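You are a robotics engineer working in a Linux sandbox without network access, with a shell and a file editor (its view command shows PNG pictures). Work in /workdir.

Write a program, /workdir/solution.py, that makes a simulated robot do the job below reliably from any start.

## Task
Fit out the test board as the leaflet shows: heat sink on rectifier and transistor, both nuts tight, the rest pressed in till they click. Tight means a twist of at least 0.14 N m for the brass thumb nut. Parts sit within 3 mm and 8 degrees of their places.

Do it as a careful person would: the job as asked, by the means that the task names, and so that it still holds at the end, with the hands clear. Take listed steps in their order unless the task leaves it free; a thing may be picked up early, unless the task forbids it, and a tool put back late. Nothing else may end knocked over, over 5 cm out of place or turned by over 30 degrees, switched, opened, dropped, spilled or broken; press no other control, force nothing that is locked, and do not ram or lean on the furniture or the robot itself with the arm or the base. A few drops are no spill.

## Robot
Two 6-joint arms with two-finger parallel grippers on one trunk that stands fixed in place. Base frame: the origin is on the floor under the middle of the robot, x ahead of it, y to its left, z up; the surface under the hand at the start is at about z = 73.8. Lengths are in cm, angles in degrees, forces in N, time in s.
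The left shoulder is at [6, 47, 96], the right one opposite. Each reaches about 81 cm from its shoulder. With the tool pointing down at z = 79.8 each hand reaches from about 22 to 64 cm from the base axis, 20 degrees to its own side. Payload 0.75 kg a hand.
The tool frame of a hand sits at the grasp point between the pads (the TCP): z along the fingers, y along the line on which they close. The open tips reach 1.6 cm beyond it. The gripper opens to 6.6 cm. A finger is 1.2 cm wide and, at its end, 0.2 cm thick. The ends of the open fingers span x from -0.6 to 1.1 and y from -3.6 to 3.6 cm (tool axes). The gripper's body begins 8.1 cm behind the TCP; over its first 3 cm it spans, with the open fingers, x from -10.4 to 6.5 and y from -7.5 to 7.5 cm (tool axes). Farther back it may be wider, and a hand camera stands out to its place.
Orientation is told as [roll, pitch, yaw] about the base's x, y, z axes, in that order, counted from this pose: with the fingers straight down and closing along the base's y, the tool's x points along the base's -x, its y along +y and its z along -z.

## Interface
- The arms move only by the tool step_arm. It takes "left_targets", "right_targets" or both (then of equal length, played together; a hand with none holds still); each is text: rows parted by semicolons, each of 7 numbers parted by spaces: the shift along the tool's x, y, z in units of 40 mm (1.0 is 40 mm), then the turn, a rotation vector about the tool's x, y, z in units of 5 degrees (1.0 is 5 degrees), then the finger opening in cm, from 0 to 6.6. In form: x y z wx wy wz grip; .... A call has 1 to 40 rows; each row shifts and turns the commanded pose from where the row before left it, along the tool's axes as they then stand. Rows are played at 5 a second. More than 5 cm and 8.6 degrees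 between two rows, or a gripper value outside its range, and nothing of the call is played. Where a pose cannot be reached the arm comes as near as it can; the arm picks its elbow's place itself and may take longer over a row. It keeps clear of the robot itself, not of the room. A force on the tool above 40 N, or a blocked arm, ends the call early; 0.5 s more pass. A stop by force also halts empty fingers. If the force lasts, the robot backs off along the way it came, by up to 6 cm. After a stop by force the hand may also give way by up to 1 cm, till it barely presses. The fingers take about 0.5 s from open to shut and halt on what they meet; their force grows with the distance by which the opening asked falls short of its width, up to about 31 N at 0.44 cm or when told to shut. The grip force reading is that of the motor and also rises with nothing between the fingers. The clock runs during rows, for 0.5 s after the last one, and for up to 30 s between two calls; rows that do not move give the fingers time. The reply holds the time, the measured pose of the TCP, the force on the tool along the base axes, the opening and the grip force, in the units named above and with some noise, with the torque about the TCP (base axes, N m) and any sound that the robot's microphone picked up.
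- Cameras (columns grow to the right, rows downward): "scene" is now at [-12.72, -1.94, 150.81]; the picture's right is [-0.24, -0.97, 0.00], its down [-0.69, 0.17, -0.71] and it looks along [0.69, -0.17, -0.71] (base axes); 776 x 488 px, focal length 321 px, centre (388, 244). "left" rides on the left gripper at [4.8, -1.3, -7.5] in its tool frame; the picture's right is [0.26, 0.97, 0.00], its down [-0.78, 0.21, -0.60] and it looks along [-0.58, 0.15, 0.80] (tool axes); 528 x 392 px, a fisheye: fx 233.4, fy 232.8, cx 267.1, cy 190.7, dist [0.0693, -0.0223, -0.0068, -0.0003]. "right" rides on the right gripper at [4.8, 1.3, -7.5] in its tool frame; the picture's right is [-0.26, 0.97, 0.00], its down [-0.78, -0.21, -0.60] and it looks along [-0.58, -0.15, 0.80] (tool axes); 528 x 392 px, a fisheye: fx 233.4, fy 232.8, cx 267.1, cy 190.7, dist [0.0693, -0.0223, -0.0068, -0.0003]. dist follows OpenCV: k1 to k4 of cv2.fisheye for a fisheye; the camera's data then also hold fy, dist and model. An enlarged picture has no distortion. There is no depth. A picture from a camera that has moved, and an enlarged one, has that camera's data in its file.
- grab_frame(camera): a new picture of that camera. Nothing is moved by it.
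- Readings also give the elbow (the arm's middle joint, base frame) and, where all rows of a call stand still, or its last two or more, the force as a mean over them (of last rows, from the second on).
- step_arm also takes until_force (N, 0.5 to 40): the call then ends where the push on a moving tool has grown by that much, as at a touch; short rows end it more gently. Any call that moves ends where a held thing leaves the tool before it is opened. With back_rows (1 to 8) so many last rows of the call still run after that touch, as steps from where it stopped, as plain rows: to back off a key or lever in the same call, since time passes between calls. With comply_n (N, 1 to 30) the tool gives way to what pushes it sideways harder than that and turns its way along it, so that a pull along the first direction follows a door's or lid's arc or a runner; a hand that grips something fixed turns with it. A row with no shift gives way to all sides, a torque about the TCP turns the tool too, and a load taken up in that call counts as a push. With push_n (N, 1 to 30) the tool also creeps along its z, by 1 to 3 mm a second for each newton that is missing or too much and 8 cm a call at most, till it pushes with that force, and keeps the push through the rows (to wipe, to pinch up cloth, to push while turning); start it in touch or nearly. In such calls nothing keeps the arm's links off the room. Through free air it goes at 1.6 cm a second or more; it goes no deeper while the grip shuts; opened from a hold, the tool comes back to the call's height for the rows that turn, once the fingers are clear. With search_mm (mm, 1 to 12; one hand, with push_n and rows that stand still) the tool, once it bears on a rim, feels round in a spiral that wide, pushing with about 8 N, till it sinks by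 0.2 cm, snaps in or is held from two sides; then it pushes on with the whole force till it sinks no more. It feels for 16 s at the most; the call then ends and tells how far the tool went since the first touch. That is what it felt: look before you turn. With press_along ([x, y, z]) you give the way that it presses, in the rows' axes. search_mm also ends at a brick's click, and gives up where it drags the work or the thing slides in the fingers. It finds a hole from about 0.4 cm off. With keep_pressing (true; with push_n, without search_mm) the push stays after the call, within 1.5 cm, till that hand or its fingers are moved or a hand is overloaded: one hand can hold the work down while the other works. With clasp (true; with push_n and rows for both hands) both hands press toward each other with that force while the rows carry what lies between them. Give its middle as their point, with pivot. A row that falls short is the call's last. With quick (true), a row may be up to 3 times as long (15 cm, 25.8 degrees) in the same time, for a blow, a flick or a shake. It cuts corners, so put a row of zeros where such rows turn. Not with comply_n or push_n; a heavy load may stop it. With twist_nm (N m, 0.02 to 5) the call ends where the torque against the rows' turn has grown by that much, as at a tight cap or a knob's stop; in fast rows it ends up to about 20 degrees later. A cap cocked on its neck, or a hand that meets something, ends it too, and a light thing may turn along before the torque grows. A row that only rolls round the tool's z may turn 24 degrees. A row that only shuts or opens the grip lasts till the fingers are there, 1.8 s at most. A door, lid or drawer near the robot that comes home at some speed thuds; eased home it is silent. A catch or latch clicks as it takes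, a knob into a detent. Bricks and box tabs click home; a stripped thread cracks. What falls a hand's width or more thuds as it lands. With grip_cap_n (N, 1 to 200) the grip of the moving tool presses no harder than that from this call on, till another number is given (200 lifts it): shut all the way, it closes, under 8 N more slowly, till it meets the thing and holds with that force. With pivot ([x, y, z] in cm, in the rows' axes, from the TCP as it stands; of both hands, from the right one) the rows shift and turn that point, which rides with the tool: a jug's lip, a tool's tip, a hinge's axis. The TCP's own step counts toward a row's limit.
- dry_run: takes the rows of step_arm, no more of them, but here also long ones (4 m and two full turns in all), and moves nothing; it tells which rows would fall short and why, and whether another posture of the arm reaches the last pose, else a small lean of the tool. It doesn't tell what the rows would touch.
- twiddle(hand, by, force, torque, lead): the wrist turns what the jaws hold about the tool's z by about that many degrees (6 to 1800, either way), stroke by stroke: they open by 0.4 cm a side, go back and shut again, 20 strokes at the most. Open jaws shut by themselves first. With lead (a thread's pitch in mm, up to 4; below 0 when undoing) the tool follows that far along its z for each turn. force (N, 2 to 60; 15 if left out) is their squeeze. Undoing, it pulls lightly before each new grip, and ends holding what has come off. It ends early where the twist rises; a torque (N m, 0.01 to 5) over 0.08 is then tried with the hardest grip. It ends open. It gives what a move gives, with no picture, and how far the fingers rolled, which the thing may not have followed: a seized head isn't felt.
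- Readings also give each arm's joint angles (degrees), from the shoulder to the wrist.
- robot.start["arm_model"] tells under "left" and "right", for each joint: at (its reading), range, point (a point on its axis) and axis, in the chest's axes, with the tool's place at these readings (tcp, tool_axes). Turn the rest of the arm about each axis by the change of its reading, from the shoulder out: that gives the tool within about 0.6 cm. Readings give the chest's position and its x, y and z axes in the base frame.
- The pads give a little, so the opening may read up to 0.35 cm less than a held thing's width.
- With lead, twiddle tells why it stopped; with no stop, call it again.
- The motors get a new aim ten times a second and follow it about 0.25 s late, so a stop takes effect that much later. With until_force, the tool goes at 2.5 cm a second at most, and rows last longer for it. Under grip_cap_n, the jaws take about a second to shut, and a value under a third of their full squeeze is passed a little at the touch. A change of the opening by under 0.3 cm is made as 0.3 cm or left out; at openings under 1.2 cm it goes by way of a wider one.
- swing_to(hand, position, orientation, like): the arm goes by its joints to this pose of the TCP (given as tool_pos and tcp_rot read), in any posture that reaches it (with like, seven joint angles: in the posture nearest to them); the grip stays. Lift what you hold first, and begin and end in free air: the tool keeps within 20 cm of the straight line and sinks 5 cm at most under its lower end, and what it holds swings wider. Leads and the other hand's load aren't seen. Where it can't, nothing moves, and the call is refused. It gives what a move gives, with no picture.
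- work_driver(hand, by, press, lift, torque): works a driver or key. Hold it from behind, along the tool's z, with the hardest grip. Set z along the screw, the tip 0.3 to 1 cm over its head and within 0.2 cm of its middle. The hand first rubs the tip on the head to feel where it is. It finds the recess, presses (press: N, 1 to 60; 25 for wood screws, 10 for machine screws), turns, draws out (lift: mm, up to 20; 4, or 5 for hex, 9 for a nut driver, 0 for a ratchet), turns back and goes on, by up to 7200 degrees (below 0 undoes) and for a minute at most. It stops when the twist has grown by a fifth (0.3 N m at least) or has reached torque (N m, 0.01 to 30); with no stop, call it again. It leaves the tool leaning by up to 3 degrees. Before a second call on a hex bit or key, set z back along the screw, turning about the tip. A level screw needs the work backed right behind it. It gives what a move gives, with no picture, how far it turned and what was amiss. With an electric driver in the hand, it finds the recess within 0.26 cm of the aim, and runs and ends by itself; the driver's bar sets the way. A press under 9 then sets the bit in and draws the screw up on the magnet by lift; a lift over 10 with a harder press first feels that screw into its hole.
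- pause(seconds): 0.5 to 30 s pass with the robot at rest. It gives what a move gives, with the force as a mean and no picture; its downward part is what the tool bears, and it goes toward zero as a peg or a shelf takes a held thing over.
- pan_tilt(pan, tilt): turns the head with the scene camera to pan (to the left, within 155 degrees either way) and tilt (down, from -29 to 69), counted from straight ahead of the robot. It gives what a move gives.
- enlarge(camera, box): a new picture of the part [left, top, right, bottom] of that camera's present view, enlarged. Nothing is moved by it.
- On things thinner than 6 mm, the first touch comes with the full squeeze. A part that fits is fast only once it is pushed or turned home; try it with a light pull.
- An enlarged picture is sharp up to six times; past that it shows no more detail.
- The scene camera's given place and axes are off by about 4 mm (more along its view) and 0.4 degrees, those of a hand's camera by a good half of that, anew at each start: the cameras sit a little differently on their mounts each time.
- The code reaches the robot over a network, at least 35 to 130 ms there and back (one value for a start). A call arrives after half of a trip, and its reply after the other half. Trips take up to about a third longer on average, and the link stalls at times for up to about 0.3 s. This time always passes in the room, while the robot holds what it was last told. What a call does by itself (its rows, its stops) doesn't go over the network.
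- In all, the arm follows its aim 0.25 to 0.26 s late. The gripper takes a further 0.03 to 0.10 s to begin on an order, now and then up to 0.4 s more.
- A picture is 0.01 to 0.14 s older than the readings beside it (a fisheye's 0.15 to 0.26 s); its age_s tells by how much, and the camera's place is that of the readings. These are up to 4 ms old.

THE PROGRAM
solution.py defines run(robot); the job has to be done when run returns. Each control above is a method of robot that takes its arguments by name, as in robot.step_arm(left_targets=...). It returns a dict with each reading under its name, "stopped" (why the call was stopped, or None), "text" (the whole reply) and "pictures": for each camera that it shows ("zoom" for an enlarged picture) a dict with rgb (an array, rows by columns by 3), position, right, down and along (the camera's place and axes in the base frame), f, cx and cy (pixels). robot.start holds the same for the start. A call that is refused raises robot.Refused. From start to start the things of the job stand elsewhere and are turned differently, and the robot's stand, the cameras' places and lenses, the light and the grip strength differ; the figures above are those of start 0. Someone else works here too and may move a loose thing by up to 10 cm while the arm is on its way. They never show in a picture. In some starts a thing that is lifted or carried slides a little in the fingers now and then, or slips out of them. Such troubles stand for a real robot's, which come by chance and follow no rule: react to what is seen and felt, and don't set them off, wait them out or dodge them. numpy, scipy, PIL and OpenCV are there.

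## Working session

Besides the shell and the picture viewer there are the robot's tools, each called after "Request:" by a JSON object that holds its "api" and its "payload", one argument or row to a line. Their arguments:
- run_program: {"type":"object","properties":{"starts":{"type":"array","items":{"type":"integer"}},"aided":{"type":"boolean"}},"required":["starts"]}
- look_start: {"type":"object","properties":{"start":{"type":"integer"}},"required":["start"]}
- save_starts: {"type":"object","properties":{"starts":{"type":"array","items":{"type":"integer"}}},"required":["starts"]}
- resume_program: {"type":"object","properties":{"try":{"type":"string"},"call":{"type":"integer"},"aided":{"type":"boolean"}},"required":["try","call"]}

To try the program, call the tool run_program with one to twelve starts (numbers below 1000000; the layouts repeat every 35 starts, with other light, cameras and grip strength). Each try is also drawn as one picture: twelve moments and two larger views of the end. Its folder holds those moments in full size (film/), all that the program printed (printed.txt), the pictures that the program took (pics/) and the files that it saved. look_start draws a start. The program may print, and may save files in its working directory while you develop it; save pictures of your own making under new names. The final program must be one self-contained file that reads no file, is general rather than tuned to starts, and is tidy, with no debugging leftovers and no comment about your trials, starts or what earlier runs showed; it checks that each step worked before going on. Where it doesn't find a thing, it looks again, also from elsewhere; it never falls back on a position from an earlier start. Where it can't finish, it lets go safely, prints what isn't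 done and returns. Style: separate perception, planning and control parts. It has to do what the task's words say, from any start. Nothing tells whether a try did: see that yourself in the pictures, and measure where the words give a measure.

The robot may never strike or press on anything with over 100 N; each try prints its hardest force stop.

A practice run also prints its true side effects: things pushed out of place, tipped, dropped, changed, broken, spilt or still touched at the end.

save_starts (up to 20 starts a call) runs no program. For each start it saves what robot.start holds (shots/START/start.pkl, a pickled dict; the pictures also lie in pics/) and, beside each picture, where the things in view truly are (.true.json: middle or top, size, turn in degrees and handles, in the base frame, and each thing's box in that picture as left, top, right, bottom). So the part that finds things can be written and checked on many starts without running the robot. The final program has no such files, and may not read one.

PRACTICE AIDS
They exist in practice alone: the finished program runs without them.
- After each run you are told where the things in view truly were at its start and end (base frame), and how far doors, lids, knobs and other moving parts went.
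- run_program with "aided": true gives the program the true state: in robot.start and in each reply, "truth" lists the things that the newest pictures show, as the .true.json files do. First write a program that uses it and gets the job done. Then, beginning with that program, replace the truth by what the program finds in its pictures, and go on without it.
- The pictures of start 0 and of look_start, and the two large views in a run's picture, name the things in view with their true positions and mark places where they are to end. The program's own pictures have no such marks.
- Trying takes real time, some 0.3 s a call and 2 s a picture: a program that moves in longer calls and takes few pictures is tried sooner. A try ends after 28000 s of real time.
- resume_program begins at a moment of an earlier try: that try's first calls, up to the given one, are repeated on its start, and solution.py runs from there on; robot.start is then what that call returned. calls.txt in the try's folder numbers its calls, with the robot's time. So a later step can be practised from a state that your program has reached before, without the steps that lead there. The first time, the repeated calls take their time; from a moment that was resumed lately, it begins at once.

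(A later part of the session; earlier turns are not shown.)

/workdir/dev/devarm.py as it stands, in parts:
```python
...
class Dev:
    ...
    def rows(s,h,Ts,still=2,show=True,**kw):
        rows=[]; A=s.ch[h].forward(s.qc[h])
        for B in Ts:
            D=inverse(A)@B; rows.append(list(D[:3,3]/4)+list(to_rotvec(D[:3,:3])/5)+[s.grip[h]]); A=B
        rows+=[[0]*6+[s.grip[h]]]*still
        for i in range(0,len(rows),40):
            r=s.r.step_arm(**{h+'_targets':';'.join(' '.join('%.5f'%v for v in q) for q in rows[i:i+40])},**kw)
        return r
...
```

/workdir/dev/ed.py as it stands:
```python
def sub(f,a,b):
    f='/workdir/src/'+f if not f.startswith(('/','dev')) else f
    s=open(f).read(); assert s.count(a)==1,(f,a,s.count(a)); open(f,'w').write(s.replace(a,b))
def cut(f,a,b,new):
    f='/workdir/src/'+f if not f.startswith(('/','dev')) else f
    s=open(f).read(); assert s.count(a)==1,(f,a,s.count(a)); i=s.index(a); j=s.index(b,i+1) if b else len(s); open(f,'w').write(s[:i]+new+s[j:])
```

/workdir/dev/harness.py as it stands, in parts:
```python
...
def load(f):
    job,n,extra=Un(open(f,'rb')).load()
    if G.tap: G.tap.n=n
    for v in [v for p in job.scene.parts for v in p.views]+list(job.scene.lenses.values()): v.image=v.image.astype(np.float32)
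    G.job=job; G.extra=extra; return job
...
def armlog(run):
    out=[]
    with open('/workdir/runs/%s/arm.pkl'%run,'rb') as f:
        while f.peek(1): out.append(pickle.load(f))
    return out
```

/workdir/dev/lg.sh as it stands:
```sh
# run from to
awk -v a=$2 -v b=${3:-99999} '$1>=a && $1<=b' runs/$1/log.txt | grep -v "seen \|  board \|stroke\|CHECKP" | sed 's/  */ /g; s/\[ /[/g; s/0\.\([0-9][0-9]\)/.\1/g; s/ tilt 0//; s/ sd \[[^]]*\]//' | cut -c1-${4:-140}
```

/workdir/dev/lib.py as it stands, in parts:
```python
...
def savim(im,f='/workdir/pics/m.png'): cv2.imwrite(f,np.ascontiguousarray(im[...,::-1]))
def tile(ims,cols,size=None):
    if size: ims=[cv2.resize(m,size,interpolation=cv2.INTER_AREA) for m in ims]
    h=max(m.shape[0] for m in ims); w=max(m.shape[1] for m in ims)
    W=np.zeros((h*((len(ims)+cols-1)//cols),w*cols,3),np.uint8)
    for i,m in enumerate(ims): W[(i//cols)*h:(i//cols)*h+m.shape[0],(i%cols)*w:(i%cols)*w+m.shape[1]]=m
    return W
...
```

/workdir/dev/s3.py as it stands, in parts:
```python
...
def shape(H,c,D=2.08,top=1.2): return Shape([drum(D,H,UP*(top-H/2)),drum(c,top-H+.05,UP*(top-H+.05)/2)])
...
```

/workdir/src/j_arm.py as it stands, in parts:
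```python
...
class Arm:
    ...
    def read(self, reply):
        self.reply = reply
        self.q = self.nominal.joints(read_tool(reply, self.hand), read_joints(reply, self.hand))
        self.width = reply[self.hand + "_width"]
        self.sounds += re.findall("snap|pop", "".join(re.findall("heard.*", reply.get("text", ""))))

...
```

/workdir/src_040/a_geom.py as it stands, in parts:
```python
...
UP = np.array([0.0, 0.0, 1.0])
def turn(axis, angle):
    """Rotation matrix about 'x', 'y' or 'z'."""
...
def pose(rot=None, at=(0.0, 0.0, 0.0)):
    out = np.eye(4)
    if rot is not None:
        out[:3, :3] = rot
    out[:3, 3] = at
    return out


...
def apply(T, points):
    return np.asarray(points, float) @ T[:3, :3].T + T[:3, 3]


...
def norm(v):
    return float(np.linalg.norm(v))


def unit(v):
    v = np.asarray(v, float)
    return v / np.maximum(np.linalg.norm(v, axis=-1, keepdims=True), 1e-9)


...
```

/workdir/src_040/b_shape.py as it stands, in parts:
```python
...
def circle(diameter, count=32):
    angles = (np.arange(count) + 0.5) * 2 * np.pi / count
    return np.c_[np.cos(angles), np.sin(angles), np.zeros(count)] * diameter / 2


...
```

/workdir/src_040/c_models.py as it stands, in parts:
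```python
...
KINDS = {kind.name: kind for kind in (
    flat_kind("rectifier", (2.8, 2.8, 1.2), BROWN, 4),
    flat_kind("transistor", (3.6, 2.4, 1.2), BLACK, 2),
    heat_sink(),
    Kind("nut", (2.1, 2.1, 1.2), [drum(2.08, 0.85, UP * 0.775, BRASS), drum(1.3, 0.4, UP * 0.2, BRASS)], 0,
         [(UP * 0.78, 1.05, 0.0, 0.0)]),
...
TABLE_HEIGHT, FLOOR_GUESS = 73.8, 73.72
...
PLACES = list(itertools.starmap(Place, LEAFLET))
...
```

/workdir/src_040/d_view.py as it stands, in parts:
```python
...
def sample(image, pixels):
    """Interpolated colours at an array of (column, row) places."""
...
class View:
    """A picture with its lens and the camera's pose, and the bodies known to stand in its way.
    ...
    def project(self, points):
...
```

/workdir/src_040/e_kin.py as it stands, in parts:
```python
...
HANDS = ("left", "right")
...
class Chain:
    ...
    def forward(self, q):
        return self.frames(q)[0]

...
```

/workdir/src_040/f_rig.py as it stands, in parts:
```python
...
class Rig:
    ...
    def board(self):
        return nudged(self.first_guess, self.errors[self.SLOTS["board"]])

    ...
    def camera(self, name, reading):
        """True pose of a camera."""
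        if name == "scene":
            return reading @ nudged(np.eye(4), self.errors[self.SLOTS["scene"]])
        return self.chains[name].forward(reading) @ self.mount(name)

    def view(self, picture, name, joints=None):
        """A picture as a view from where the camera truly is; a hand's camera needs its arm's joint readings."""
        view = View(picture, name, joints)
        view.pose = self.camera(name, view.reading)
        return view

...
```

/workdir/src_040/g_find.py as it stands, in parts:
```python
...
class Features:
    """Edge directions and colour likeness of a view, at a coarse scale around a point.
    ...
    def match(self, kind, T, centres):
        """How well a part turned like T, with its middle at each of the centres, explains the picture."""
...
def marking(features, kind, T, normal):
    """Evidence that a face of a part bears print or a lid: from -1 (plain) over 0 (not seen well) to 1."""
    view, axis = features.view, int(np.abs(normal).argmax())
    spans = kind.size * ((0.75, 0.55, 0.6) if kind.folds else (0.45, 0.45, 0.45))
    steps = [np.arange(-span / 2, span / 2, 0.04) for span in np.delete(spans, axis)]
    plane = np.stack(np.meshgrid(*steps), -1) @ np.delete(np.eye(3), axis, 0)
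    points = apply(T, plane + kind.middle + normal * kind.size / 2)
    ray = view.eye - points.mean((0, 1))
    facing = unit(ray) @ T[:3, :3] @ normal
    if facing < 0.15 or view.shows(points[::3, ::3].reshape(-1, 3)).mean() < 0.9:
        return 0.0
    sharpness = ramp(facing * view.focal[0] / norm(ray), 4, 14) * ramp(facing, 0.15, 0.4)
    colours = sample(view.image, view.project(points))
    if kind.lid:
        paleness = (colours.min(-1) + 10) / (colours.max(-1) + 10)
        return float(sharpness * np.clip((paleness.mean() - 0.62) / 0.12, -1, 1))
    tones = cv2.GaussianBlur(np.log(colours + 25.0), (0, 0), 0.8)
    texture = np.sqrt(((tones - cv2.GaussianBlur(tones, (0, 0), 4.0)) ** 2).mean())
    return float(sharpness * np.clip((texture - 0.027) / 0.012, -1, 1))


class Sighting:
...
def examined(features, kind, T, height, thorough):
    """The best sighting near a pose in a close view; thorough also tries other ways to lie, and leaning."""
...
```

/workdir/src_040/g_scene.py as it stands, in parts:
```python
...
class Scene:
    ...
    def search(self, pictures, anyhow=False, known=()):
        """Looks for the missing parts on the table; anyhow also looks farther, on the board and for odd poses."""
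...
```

```bash
cd /workdir && df -h . | tail -1; du -sh runs; cat dev/t5.py dev/t6.py; ls runs/040_start10 | head -50 | tr '\n' ' '; head -5 runs/040_start10/calls.txt | cut -c1-200; ls runs/040_start10/pics | head -8; cat runs/040_start10/pics/$(ls runs/040_start10/pics | grep json | sed -n 30p)
```

```text
/dev/vda        252G  4.7G   77G   6% /
3.2G	runs
exec(open('/workdir/dev/lib.py').read())
rig=Rig(pickle.load(open('/workdir/shots/0/start.pkl','rb')))
def rows_of(run,h):
    ch=rig.nominal[h]; last=None; out=[]
    for r in armlog(run):
        if r['hand']!=h or r['n']>680: continue
        aims=[ch.forward(q) for q in r['cmd']]
        if last is None: last=aims[0]; first=last
        rows=[]
        for aim in aims:
            start,step=last,difference(aim,last); count=1+int(max(norm(step[:3])/4.6,norm(step[3:])/8.2))
            for i in range(count):
                b=nudged(start,step*(i+1)/count); rel=inverse(last)@b; rows.append(np.r_[rel[:3,3]/4,to_rotvec(rel[:3,:3])/5]); last=b
        d=None
        if r['by']=='follow' and r['path']: d=difference(ch.forward(r['q']),ch.forward(r['path'][0][-1]))-r['bias']
        out.append((np.array(rows),last,d,r['by']))
    return first,out
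def dead(a,b):
    return lambda R,by: R*(~((np.linalg.norm(R[:,:3],axis=1)*4<a)&(np.linalg.norm(R[:,3:],axis=1)*5<b)))[:,None]
def deadc(a): return lambda R,by: R*(np.abs(R)>=a)
H={'none':lambda R,by:R,'r3':lambda R,by:R.round(3),'r4':lambda R,by:R.round(4),'r2':lambda R,by:R.round(2),'t3':lambda R,by:np.trunc(R*1e3)/1e3,
 'd.01':dead(.01,.1),'d.03':dead(.03,.1),'d.05':dead(.05,.3),'c.001':deadc(.001),'c.003':deadc(.003),'c.01':deadc(.01)}
for run,h in [('040_start7','left'),('040_start3','left'),('040_start0','right'),('040_start0','left')]:
    first,calls=rows_of(run,h); res={}
    for name,f in H.items():
        T=first.copy(); E=[]
        for R,last,d,by in calls:
            R=f(R,by); M=Rotation.from_rotvec(R[:,3:]*5,degrees=True).as_matrix()
            for r,m in zip(R,M): T=T@pose(m,r[:3]*4)
            if d is not None: E.append(d-difference(T,last))
        E=np.array(E); res[name]='%.2f/%.2f'%(np.sqrt((E[:,:3]**2).sum(1).mean()),np.sqrt((E[:,3:]**2).sum(1).mean()))
    print(run,h,res)
exec(open('/workdir/dev/lib.py').read())
import sys
rig=Rig(pickle.load(open('/workdir/shots/0/start.pkl','rb'))); A=[]
for run in sys.argv[1:]:
    for r in armlog(run):
        if r['by']!='follow' or not r['path']: continue
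        ch=rig.nominal[r['hand']]; goal=r['path'][0][-1]; T=ch.forward(goal)
        if T[2,3]>84 or norm(T[:3,3]-ch.forward(r['q0'])[:3,3])>5: continue
        d=apply(ch.forward(r['q']),TIP)-apply(T,TIP); rad=unit((T[:3,3]-ch.shoulder)*(1,1,0))
        A.append([goal[2],goal[1],d@rad,d@np.cross(UP,rad),d[2]])
A=np.array(A); print(ch.crank)
for a,b in [(15,25),(25,30),(30,35),(35,40),(40,45),(45,50),(50,60),(60,70),(70,90),(90,150)]:
    m=(A[:,0]>=a)&(A[:,0]<b)
    if m.any(): print(a,b,m.sum(),'sh %.0f'%A[m,1].mean(),A[m,2:].mean(0),A[m,2:].std(0))
arm.pkl calls.txt cp108.pkl cp130.pkl cp150.pkl cp391.pkl cp413.pkl cp436.pkl cp44.pkl cp458.pkl cp492.pkl cp514.pkl cp532.pkl cp582.pkl cp645.pkl cp65.pkl cp734.pkl cp786.pkl cp824.pkl cp857.pkl cp86.pkl cp879.pkl cp899.pkl cp921.pkl cp984.pkl cp990.pkl film film.png log.txt ov pics printed.txt solution.py 1 1.9 s swing_to
2 3.1 s swing_to
3 3.2 s grab_frame
4 4.5 s pan_tilt
5 4.6 s grab_frame
000_left.json
000_left.png
000_right.json
000_right.png
000_scene.json
000_scene.png
003_scene.json
003_scene.png
{"position": [50.49, 0.9, 87.84], "right": [0.9699, -0.2244, -0.0942], "down": [-0.2032, -0.9597, 0.1938], "along": [-0.1339, -0.1689, -0.9765], "f": 615.5, "cx": 274.1, "cy": 383.1, "age_s": 0.24}
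```

```bash
cd /workdir && ls runs/040_start10/pics/*.png | sed 's/.*\///' | head -30 | tr '\n' ' '; ls runs/040_start10/pics/*.png | wc -l; ls runs/040_start10/pics/*.png | tail -1; grep -n "enlarge\|grab\|pan" runs/040_start10/calls.txt | head -24 | cut -d: -f2 | tr '\n' ';'; grep -c "enlarge" runs/040_start10/calls.txt; grep -h -A1 "examine .* can" runs/040_start10/log.txt | grep -v "^--" | cut -c1-150 | head -30
```

```text
000_left.png 000_right.png 000_scene.png 003_scene.png 005_scene.png 006_zoom.png 009_zoom.png 011_zoom.png 014_zoom.png 017_zoom.png 019_zoom.png 022_zoom.png 026_zoom.png 030_zoom.png 033_zoom.png 035_zoom.png 038_zoom.png 041_zoom.png 044_zoom.png 048_zoom.png 051_zoom.png 052_zoom.png 053_zoom.png 054_zoom.png 055_zoom.png 056_zoom.png 059_zoom.png 061_zoom.png 066_zoom.png 069_zoom.png 247
runs/040_start10/pics/998_zoom.png
3 3.2 s grab_frame;4 4.5 s pan_tilt;5 4.6 s grab_frame;6 4.7 s enlarge;8 10.1 s enlarge;10 13.5 s enlarge;12 18.5 s enlarge;14 26.1 s enlarge;16 30.5 s enlarge;18 35.7 s enlarge;21 49.0 s enlarge;24 59.7 s enlarge;26 62.9 s enlarge;28 67.5 s enlarge;30 72.3 s enlarge;32 80.2 s enlarge;34 85.9 s enlarge;37 95.9 s enlarge;39 102.7 s enlarge;40 102.8 s enlarge;41 103.0 s enlarge;42 103.1 s enlarge;43 103.2 s enlarge;44 103.3 s enlarge;242
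516 examine purple can merit 0.63 sup 0.93 sure 0.2 [-0.01 -0.02 -0.04] 
516   flat 0.93 tilt 1.4 False true [ 0.00 32.70 -2.21] yaw -3 tilt 90
518 examine purple can merit 0.58 sup 0.93 sure 1.0 [ 0.12 -0.10  0.05] 
518   flat 0.93 tilt 0.2 False true [ 0.00 32.70 -2.21] yaw -3 tilt 90
520 examine purple can merit 0.45 sup 0.93 sure 1.0 [-0.04 -0.16 -0.04] 
520   flat 0.94 tilt 0.7 False true [ 0.00 32.70 -2.21] yaw -3 tilt 90
542 examine purple can merit 0.50 sup 0.96 sure 1.0 [0.73 0.22 0.03] 
542   flat 0.86 tilt 1.9 True true [-13.60   8.00  -1.81] yaw 44 tilt 0
552 examine purple can merit 0.39 sup 0.88 sure 1.0 [-0.19 -0.16  0.03] 
552   flat 0.89 tilt 0.9 True true [-13.60   8.00  -1.81] yaw 44 tilt 0
584 examine blue can merit 0.71 sup 0.95 sure 0.4 [ 0.21 -0.15 -0.16] 
584   flat 0.96 tilt 2.1 False true [  1.70 -41.60  -2.56] yaw 50 tilt 90
586 examine blue can merit 0.71 sup 0.96 sure 0.2 [ 0.14  0.22 -0.01] 
586   flat 0.96 tilt 0.2 False true [  1.70 -41.60  -2.56] yaw 50 tilt 90
588 examine blue can merit 0.65 sup 0.97 sure 1.0 [-0.00  0.02  0.06] 
588   flat 0.97 tilt 1.6 False true [  1.70 -41.60  -2.56] yaw 50 tilt 90
590 examine blue can merit 0.56 sup 0.97 sure 1.0 [0.01 0.02 0.03] 
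590   flat 0.97 tilt 1.1 False true [  1.70 -41.60  -2.56] yaw 50 tilt 90
655 examine blue can merit 0.55 sup 0.96 sure 0.6 [-0.02 -0.22 -0.04] 
655   flat 0.97 tilt 0.7 False true [ -3.40 -12.00  -1.76] yaw -78 tilt 180
665 examine blue can merit 0.40 sup 0.83 sure 0.5 [-0.13  0.03 -0.06] 
665   flat 0.84 tilt 0.4 False true [ -3.40 -12.00  -1.76] yaw -78 tilt 180
744 examine blue can merit 0.37 sup 0.94 sure 1.0 [ 0.23 -0.31 -0.03] 
744   flat 0.96 tilt 2.4 False
746 examine blue can merit 0.21 sup 0.78 sure 0.6 [ 0.11 -0.66 -0.04] 
746   flat 0.75 tilt 0.7 False
748 examine blue can merit 0.36 sup 0.96 sure 1.0 [-0.20  0.78 -0.00] 
748   flat 0.83 tilt 3.7 True
750 examine blue can merit 0.35 sup 0.98 sure 1.0 [ 0.09  0.06 -0.00] 
750   flat 0.90 tilt 4.5 True
```

```bash
cd /workdir && cat >> dev/lib.py <<'EOF'
import functools
@functools.lru_cache(4)
def runinfo(run):
    d='/workdir/runs/'+run
    calls=[int(l.split()[0]) for l in open(d+'/calls.txt') if 'enlarge' in l]
    pics=sorted(glob.glob(d+'/pics/*_zoom.png'),key=lambda f:int(f.split('/')[-1].split('_')[0]))
    cp=sorted(glob.glob(d+'/cp*.pkl'),key=lambda f:int(f.split('cp')[-1][:-4]))
    return dict(zip(calls[-len(pics):],pics)),load(cp[-1]),armlog(run)
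def view_at(run,n):
    pics,job,log=runinfo(run); f=pics[max(k for k in pics if k<=n)]; p=json.load(open(f[:-4]+'.json')); p['rgb']=cv2.imread(f)[...,::-1]
    if p['position'][2]>140: return job.rig.view(p,'scene')
    qs={h:[r['q'] for r in log if r['hand']==h and r['n']<=n][-1] for h in HANDS}
    h=min(HANDS,key=lambda h:norm(job.rig.camera(h,qs[h])[:3,3]-p['position'])); v=job.rig.view(p,h,qs[h]); v.tool=job.rig.chains[h].forward(qs[h])
    return v
EOF
cat > dev/u1.py <<'EOF'
exec(open('/workdir/dev/lib.py').read())
os.chdir('/tmp'); out=[]
for f in sorted(glob.glob('/workdir/runs/04*/log.txt')+glob.glob('/workdir/runs/03[0-9]*/log.txt')):
    run=f.split('/')[-2]; L=open(f).read().split('\n')
    for i,l in enumerate(L):
        m=re.match(r'(\d+) examine (\w+ can)',l)
        if not m: continue
        t=re.search(r'true \[(.*)\] yaw (\S+) tilt (\S+)',L[i+1])
        if not t or not os.path.exists(f[:-7]+'arm.pkl'): continue
        try: v=view_at(run,int(m[1]))
        except Exception as e: print(run,e); continue
        kind=KINDS[m[2]]; rig=runinfo(run)[1].rig; B=rig.board[:3,3]; B=np.array([round((B[0]-3.3)/5)*5+3.3,round((B[1]-.2)/5)*5+.2,75.56])
        cs=[np.array(t[1].split(),float)+B+[p.at[1],-p.at[0],kind.middle[2]] for p in PLACES if p.kind is kind]
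        c=min(cs,key=lambda c:norm(v.project(c)-v.size/2)); R=turn('z',float(t[2]))@turn('x',float(t[3]))
        F=Features(v,c,0.5); s=examined(F,kind,pose(R,c-R@kind.middle),FLOOR_GUESS,True)
        if s.support>0.6: out.append((run,int(m[1]),kind.name,v.image.astype(np.uint8),v.pose,v.focal,v.centre,s.pose,float(t[3]),R[:,2]@s.pose[:3,2]))
pickle.dump(out,open('/workdir/dev/cans.pkl','wb')); print(len(out))
EOF
OMP_NUM_THREADS=1 python3 dev/u1.py
cat > dev/u2.py <<'EOF'
exec(open('/workdir/dev/lib.py').read())
D=pickle.load(open('/workdir/dev/cans.pkl','rb')); ims=[]
for k,(run,n,name,im,P,f,c,T,tilt,ag) in enumerate(D):
    v=View.__new__(View); v.image=im.astype(np.float32); v.pose,v.focal,v.centre,v.bend,v.blockers=P,f,c,None,[]; v.size=np.array(im.shape[1::-1]); kind=KINDS[name]
    for s in (1,-1):
        ray=v.eye-apply(T,kind.middle*(1+s)); facing=unit(ray)@T[:3,2]*s
        if facing<0.15: continue
        R=kind.size[0]/2; g=np.linspace(-1.3*R,1.3*R,90); X,Y=np.meshgrid(g,g)
        p=sample(v.image,v.project(apply(T,np.stack([X,Y,0*X+kind.middle[2]*(1+s)],-1)))).astype(np.uint8).copy()
        class F: view=v
        cv2.putText(p,'%d %.2f'%(k,facing),(0,9),0,.35,(255,255,0)); cv2.putText(p,'%.1f'%marking(F,kind,T,UP*s),(0,88),0,.35,(255,255,0)); ims.append(p)
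savim(tile(ims,11))
EOF
OMP_NUM_THREADS=1 python3 dev/u2.py
```

```text
41
```

View /workdir/pics/m.png

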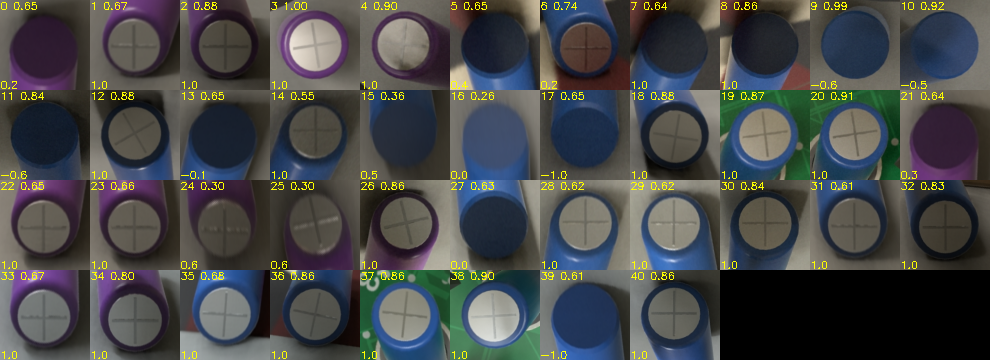

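```bash
cd /workdir && cat > dev/u3.py <<'EOF'
exec(open('/workdir/dev/lib.py').read())
D=pickle.load(open('/workdir/dev/cans.pkl','rb')); rows=[]
bot={0,5,7,8,9,10,11,13,15,16,17,21,27,39}
for k,(run,n,name,im,P,f,c,T,tilt,ag) in enumerate(D):
    v=View.__new__(View); v.image=im.astype(np.float32); v.pose,v.focal,v.centre,v.bend,v.blockers=P,f,c,None,[]; v.size=np.array(im.shape[1::-1]); kind=KINDS[name]
    for s in (1,-1):
        ray=v.eye-apply(T,kind.middle*(1+s)); facing=unit(ray)@T[:3,2]*s
        if facing<0.15: continue
        rings=np.array([sample(v.image,v.project(apply(T,circle(kind.size[0]*r,48)+kind.middle*(1+s)))) for r in (0.3,0.5,0.86,0.92)])+8
        weak=int(np.argmin(kind.colour)); tint=np.log(rings[...,2]/rings[...,weak])
        centre=np.median(tint[:2]); rim=np.median(tint[2:].max(0))
        con=np.log(np.median(rings[:2,:,weak])/np.median(rings[2:,:,weak].min(0)))
        class F: view=v
        rows.append((k in bot,k,name[:4],'fac %.2f centre %.2f rim-centre %.2f contrast %.2f now %.1f'%(facing,centre,rim-centre,con,marking(F,kind,T,UP*s))))
for r in sorted(rows): print(*r)
EOF
OMP_NUM_THREADS=1 python3 dev/u3.py
```

```text
False 1 purp fac 0.67 centre -0.09 rim-centre 0.54 contrast 0.91 now 1.0
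False 2 purp fac 0.88 centre -0.13 rim-centre 0.50 contrast 1.08 now 1.0
False 3 purp fac 1.00 centre -0.07 rim-centre 0.71 contrast 1.15 now 1.0
False 4 purp fac 0.90 centre -0.08 rim-centre 0.58 contrast 1.10 now 1.0
False 6 blue fac 0.74 centre -0.44 rim-centre 1.22 contrast 0.97 now 0.2
False 12 blue fac 0.88 centre -0.17 rim-centre 0.68 contrast 1.25 now 1.0
False 14 blue fac 0.55 centre -0.17 rim-centre 0.74 contrast 0.89 now 1.0
False 18 blue fac 0.88 centre -0.17 rim-centre 0.64 contrast 1.16 now 1.0
False 19 blue fac 0.87 centre -0.22 rim-centre 1.10 contrast 1.04 now 1.0
False 20 blue fac 0.91 centre -0.19 rim-centre 1.10 contrast 1.09 now 1.0
False 22 purp fac 0.65 centre -0.10 rim-centre 0.43 contrast 0.97 now 1.0
False 23 purp fac 0.66 centre -0.10 rim-centre 0.42 contrast 0.98 now 1.0
False 24 purp fac 0.30 centre -0.13 rim-centre 0.27 contrast 0.52 now 0.6
False 25 purp fac 0.30 centre -0.11 rim-centre 0.28 contrast 0.50 now 0.6
False 26 purp fac 0.86 centre -0.14 rim-centre 0.45 contrast 1.14 now 1.0
False 28 blue fac 0.62 centre -0.12 rim-centre 0.81 contrast 1.04 now 1.0
False 29 blue fac 0.62 centre -0.12 rim-centre 0.80 contrast 1.04 now 1.0
False 30 blue fac 0.84 centre -0.24 rim-centre 0.81 contrast 1.19 now 1.0
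False 31 blue fac 0.61 centre -0.16 rim-centre 0.71 contrast 1.05 now 1.0
False 32 blue fac 0.83 centre -0.24 rim-centre 0.72 contrast 1.23 now 1.0
False 33 purp fac 0.67 centre -0.01 rim-centre 0.44 contrast 0.98 now 1.0
False 34 purp fac 0.80 centre -0.03 rim-centre 0.46 contrast 0.97 now 1.0
False 35 blue fac 0.68 centre 0.02 rim-centre 0.83 contrast 1.08 now 1.0
False 36 blue fac 0.86 centre -0.06 rim-centre 0.75 contrast 1.11 now 1.0
False 37 blue fac 0.86 centre -0.09 rim-centre 1.16 contrast 1.08 now 1.0
False 38 blue fac 0.90 centre -0.04 rim-centre 0.79 contrast 1.15 now 1.0
False 40 blue fac 0.86 centre -0.07 rim-centre 0.76 contrast 1.09 now 1.0
True 0 purp fac 0.65 centre 0.46 rim-centre -0.03 contrast -0.03 now 0.2
True 5 blue fac 0.65 centre 0.44 rim-centre 0.06 contrast -0.07 now 0.4
True 7 blue fac 0.64 centre 0.19 rim-centre 0.20 contrast 0.19 now 1.0
True 8 blue fac 0.86 centre 0.18 rim-centre 0.22 contrast 0.12 now 1.0
True 9 blue fac 0.99 centre 0.62 rim-centre 0.04 contrast 0.06 now -0.6
True 10 blue fac 0.92 centre 0.60 rim-centre -0.00 contrast 0.08 now -0.5
True 11 blue fac 0.84 centre 0.64 rim-centre 0.06 contrast 0.00 now -0.6
True 13 blue fac 0.65 centre 0.53 rim-centre -0.02 contrast -0.02 now -0.1
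True 15 blue fac 0.36 centre 0.39 rim-centre 0.01 contrast 0.01 now 0.5
True 16 blue fac 0.26 centre 0.48 rim-centre 0.00 contrast 0.03 now 0.0
True 17 blue fac 0.65 centre 0.83 rim-centre -0.00 contrast 0.01 now -1.0
True 21 purp fac 0.64 centre 0.45 rim-centre -0.01 contrast -0.02 now 0.3
True 27 blue fac 0.63 centre 0.49 rim-centre 0.08 contrast -0.03 now 0.0
True 39 blue fac 0.61 centre 0.85 rim-centre -0.00 contrast 0.00 now -1.0
```

```bash
cd /workdir && cat > /tmp/e1.py <<'EOF'
exec(open('/workdir/dev/ed.py').read())
cut('g_find.py','    colours = sample(view.image, view.project(points))\n    if kind.lid','    texture =','''    if kind.lid:
        rings = [circle(kind.size[0] * share, 48) + kind.middle + normal * kind.size / 2 for share in (0.3, 0.5, 0.86, 0.92)]
        tones = np.log(sample(view.image, view.project(apply(T, rings))) + 8.0)
        weakest, strongest = tones[..., np.argmin(kind.colour)], tones[..., np.argmax(kind.colour)]
        paleness = np.median(2 * weakest[:2] - strongest[:2]) - np.median(weakest[2:].min(0))
        return float(sharpness * np.clip((paleness - 0.2) / 0.3, -1, 1))
    tones = cv2.GaussianBlur(np.log(sample(view.image, view.project(points)) + 25.0), (0, 0), 0.8)
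''')
EOF
python3 /tmp/e1.py; OMP_NUM_THREADS=1 python3 dev/u3.py | awk '{print $1,$NF}' | sort | uniq -c; grep -H "buzzer\|thud" runs/040_*/log.txt | grep -v "seen\|CHECKP" | cut -c6-170 | head -40
```

```text
      2 False 0.6
     25 False 1.0
      1 True -0.4
      1 True -0.7
      2 True -0.8
     10 True -1.0
040_start10/log.txt:902 examine buzzer merit 0.81 sup 0.96 sure 1.0 [ 0.07 -0.05 -0.00] 
040_start10/log.txt:902 plan buzzer right final cost 1.6 w 1.5 lean 0 0 room 14 14
040_start10/log.txt:904 examine buzzer merit 0.72 sup 0.94 sure 1.0 [-0.07 -0.01  0.01] 
040_start10/log.txt:913 on board buzzer [ 0.02  0.00 -0.01  0.10 -0.03  0.00] sd [0.02 0.03 0.04] sup 0.94 len 7.7 true [-0.10 -0.20  1.49] yaw 44 tilt 0
040_start3/log.txt:960 examine buzzer merit 0.78 sup 0.97 sure 1.0 [ 0.21 -0.04  0.04] 
040_start3/log.txt:960 plan buzzer right final cost 2.0 w 1.5 lean 11 20 room 12 8
040_start3/log.txt:962 examine buzzer merit 0.70 sup 0.95 sure 1.0 [-0.03  0.07 -0.01] 
040_start3/log.txt:970 on board buzzer [-0.00 -0.00  0.00  0.02  0.03  0.00] sd [0.04 0.05 0.13] sup 0.97 len 2.8 true [0.00 0.10 1.19] yaw 38 tilt 3
040_start3/log.txt:1006   board part buzzer [-0.01 -0.02 -0.02 -0.34  0.19 -0.06] sd [0.04 0.07 0.08] sup 0.95 len 5.1 true [ 0.00  0.00 -0.01] yaw 37 tilt 0
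040_start3/log.txt:1021   board part buzzer [-0.01 -0.02 -0.02 -0.34  0.18 -0.06] sd [0.04 0.07 0.08] sup 0.95 len 5.1 true [ 0.00  0.00 -0.01] yaw 37 tilt 0
040_start5/log.txt:647 examine buzzer merit 0.53 sup 0.73 sure 0.2 [-0.02  0.17 -0.02] 
040_start5/log.txt:649 examine buzzer merit 0.61 sup 0.82 sure 0.7 [ 0.07 -0.26 -0.06] 
040_start5/log.txt:649 plan buzzer right final cost 2.8 w 1.5 lean 55 35 room 6 15
040_start5/log.txt:652 examine buzzer merit 0.35 sup 0.62 sure 1.0 [ 0.48 -0.17  0.07] 
040_start5/log.txt:655   <step_arm>  heard: thud
040_start5/log.txt:656   <step_arm>  heard: thud
040_start5/log.txt:656 MISHAP the fingers closed to 0.0 cm on the buzzer ['advance', 'bring', 'pick']
040_start5/log.txt:667 examine buzzer merit 0.16 sup 0.43 sure 1.0 [-0.44  1.61 -0.01] 
040_start5/log.txt:677 examine buzzer merit 0.06 sup 0.19 sure 0.0 [-0.59 -1.40  0.00] 
040_start5/log.txt:687 examine buzzer merit 0.32 sup 0.69 sure 0.0 [ 1.42 -1.73  0.02] 
040_start5/log.txt:690 examine buzzer merit 0.21 sup 0.56 sure 1.0 [-0.60  1.78  0.03] 
040_start5/log.txt:690 plan buzzer left final cost 2.0 w 1.5 lean 10 10 room 14 11
040_start5/log.txt:692 examine buzzer merit 0.50 sup 0.87 sure 1.0 [ 0.77 -0.04  0.18] 
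040_start5/log.txt:692 plan buzzer left final cost 1.7 w 1.5 lean 12 10 room 12 11
040_start5/log.txt:694 examine buzzer merit 0.34 sup 0.77 sure 1.0 [0.05 0.85 0.14] 
040_start5/log.txt:694 plan buzzer left final cost 1.7 w 1.5 lean 14 15 room 25 12
040_start5/log.txt:696 examine buzzer merit 0.49 sup 0.83 sure 0.0 [-0.03  0.73 -0.37] 
040_start5/log.txt:698 examine buzzer merit 0.16 sup 0.53 sure 0.0 [ 1.61 -1.10  0.00] 
```

```bash
cd /workdir && cat dev/ovs.py; bash dev/lg.sh 040_start5 645 700 170; python3 dev/ovs.py 300 040_5:647-652 040_5:687-696
```

```text
import sys,glob,cv2,numpy as np
S=int(sys.argv[1]); fs=[]
for a in sys.argv[2:]:
    run,r=a.split(':'); r=list(map(int,r.split('-')))
    fs+=[f for f in sorted(glob.glob('/workdir/runs/%s/ov/*.jpg'%run.replace('_','_start'))) if r[0]<=int(f.split('/')[-1][:4])<=r[-1]]
ims=[]
for f in fs:
    m=cv2.imread(f); k=S/max(m.shape[:2]); m=cv2.resize(m,None,fx=k,fy=k,interpolation=cv2.INTER_AREA); W=np.zeros((S,S,3),np.uint8); W[:m.shape[0],:m.shape[1]]=m
    cv2.putText(W,f.split('start')[1].split('/')[0]+':'+f.split('/')[-1][:4],(3,14),0,.5,(0,255,255),2); ims.append(W)
c=min(len(ims),1400//S)
while len(ims)%c: ims.append(ims[0]*0)
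cv2.imwrite('/workdir/pics/m.png',np.vstack([np.hstack(ims[i:i+c]) for i in range(0,len(ims),c)]))
647 examine buzzer merit .53 sup .73 sure 0.2 [-.02 .17 -.02] 
647 flat .70.3 False true [-1.10 -32.90 -1.91] yaw -15 tilt 14
649 examine buzzer merit .61 sup .82 sure 0.7 [.07 -.26 -.06] 
649 flat .84.7 False true [-1.10 -32.90 -1.91] yaw -15 tilt 14
649 plan buzzer right final cost 2.8 w 1.5 lean 55 35 room 6 15
652 examine buzzer merit .35 sup .62 sure 1.0 [.48 -.17 .07] 
652 flat .61 tilt 1.6 False true [-1.10 -32.90 -1.91] yaw -15 tilt 14
654 arrive [-.02 -.01 .04] [.08 -.09 -.10]
655 <step_arm> heard: thud
655 width 0.0 1.5
656 <step_arm> heard: thud
656 MISHAP the fingers closed to 0.0 cm on the buzzer ['advance', 'bring', 'pick']
665 survey: missing []
667 examine buzzer merit .16 sup .43 sure 1.0 [-.44 1.61 -.01] 
675 survey: missing []
677 examine buzzer merit .06 sup .19 sure 0.0 [-.59 -1.40 .00] 
685 survey: missing []
687 examine buzzer merit .32 sup .69 sure 0.0 [1.42 -1.73 .02] 
687 flat .68.8 False true [-4.10 -38.40 -75.51] yaw -3 tilt 90
690 examine buzzer merit .21 sup .56 sure 1.0 [-.60 1.78 .03] 
690 flat .53.5 False true [-4.10 -38.40 -75.51] yaw -3 tilt 90
690 plan buzzer left final cost 2.0 w 1.5 lean 10 10 room 14 11
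692 examine buzzer merit .50 sup .87 sure 1.0 [.77 -.04 .18] 
692 flat .64 tilt 16.2 True true [-4.10 -38.40 -75.51] yaw -3 tilt 90
692 plan buzzer left final cost 1.7 w 1.5 lean 12 10 room 12 11
694 examine buzzer merit .34 sup .77 sure 1.0 [.05 .85 .14] 
694 flat .53 tilt 28.6 True true [-4.10 -38.40 -75.51] yaw -3 tilt 90
694 plan buzzer left final cost 1.7 w 1.5 lean 14 15 room 25 12
696 examine buzzer merit .49 sup .83 sure 0.0 [-.03 .73 -.37] 
696 flat .80 tilt 2.0 False true [-4.10 -38.40 -75.51] yaw -3 tilt 90
698 examine buzzer merit .16 sup .53 sure 0.0 [1.61 -1.10 .00] 
```

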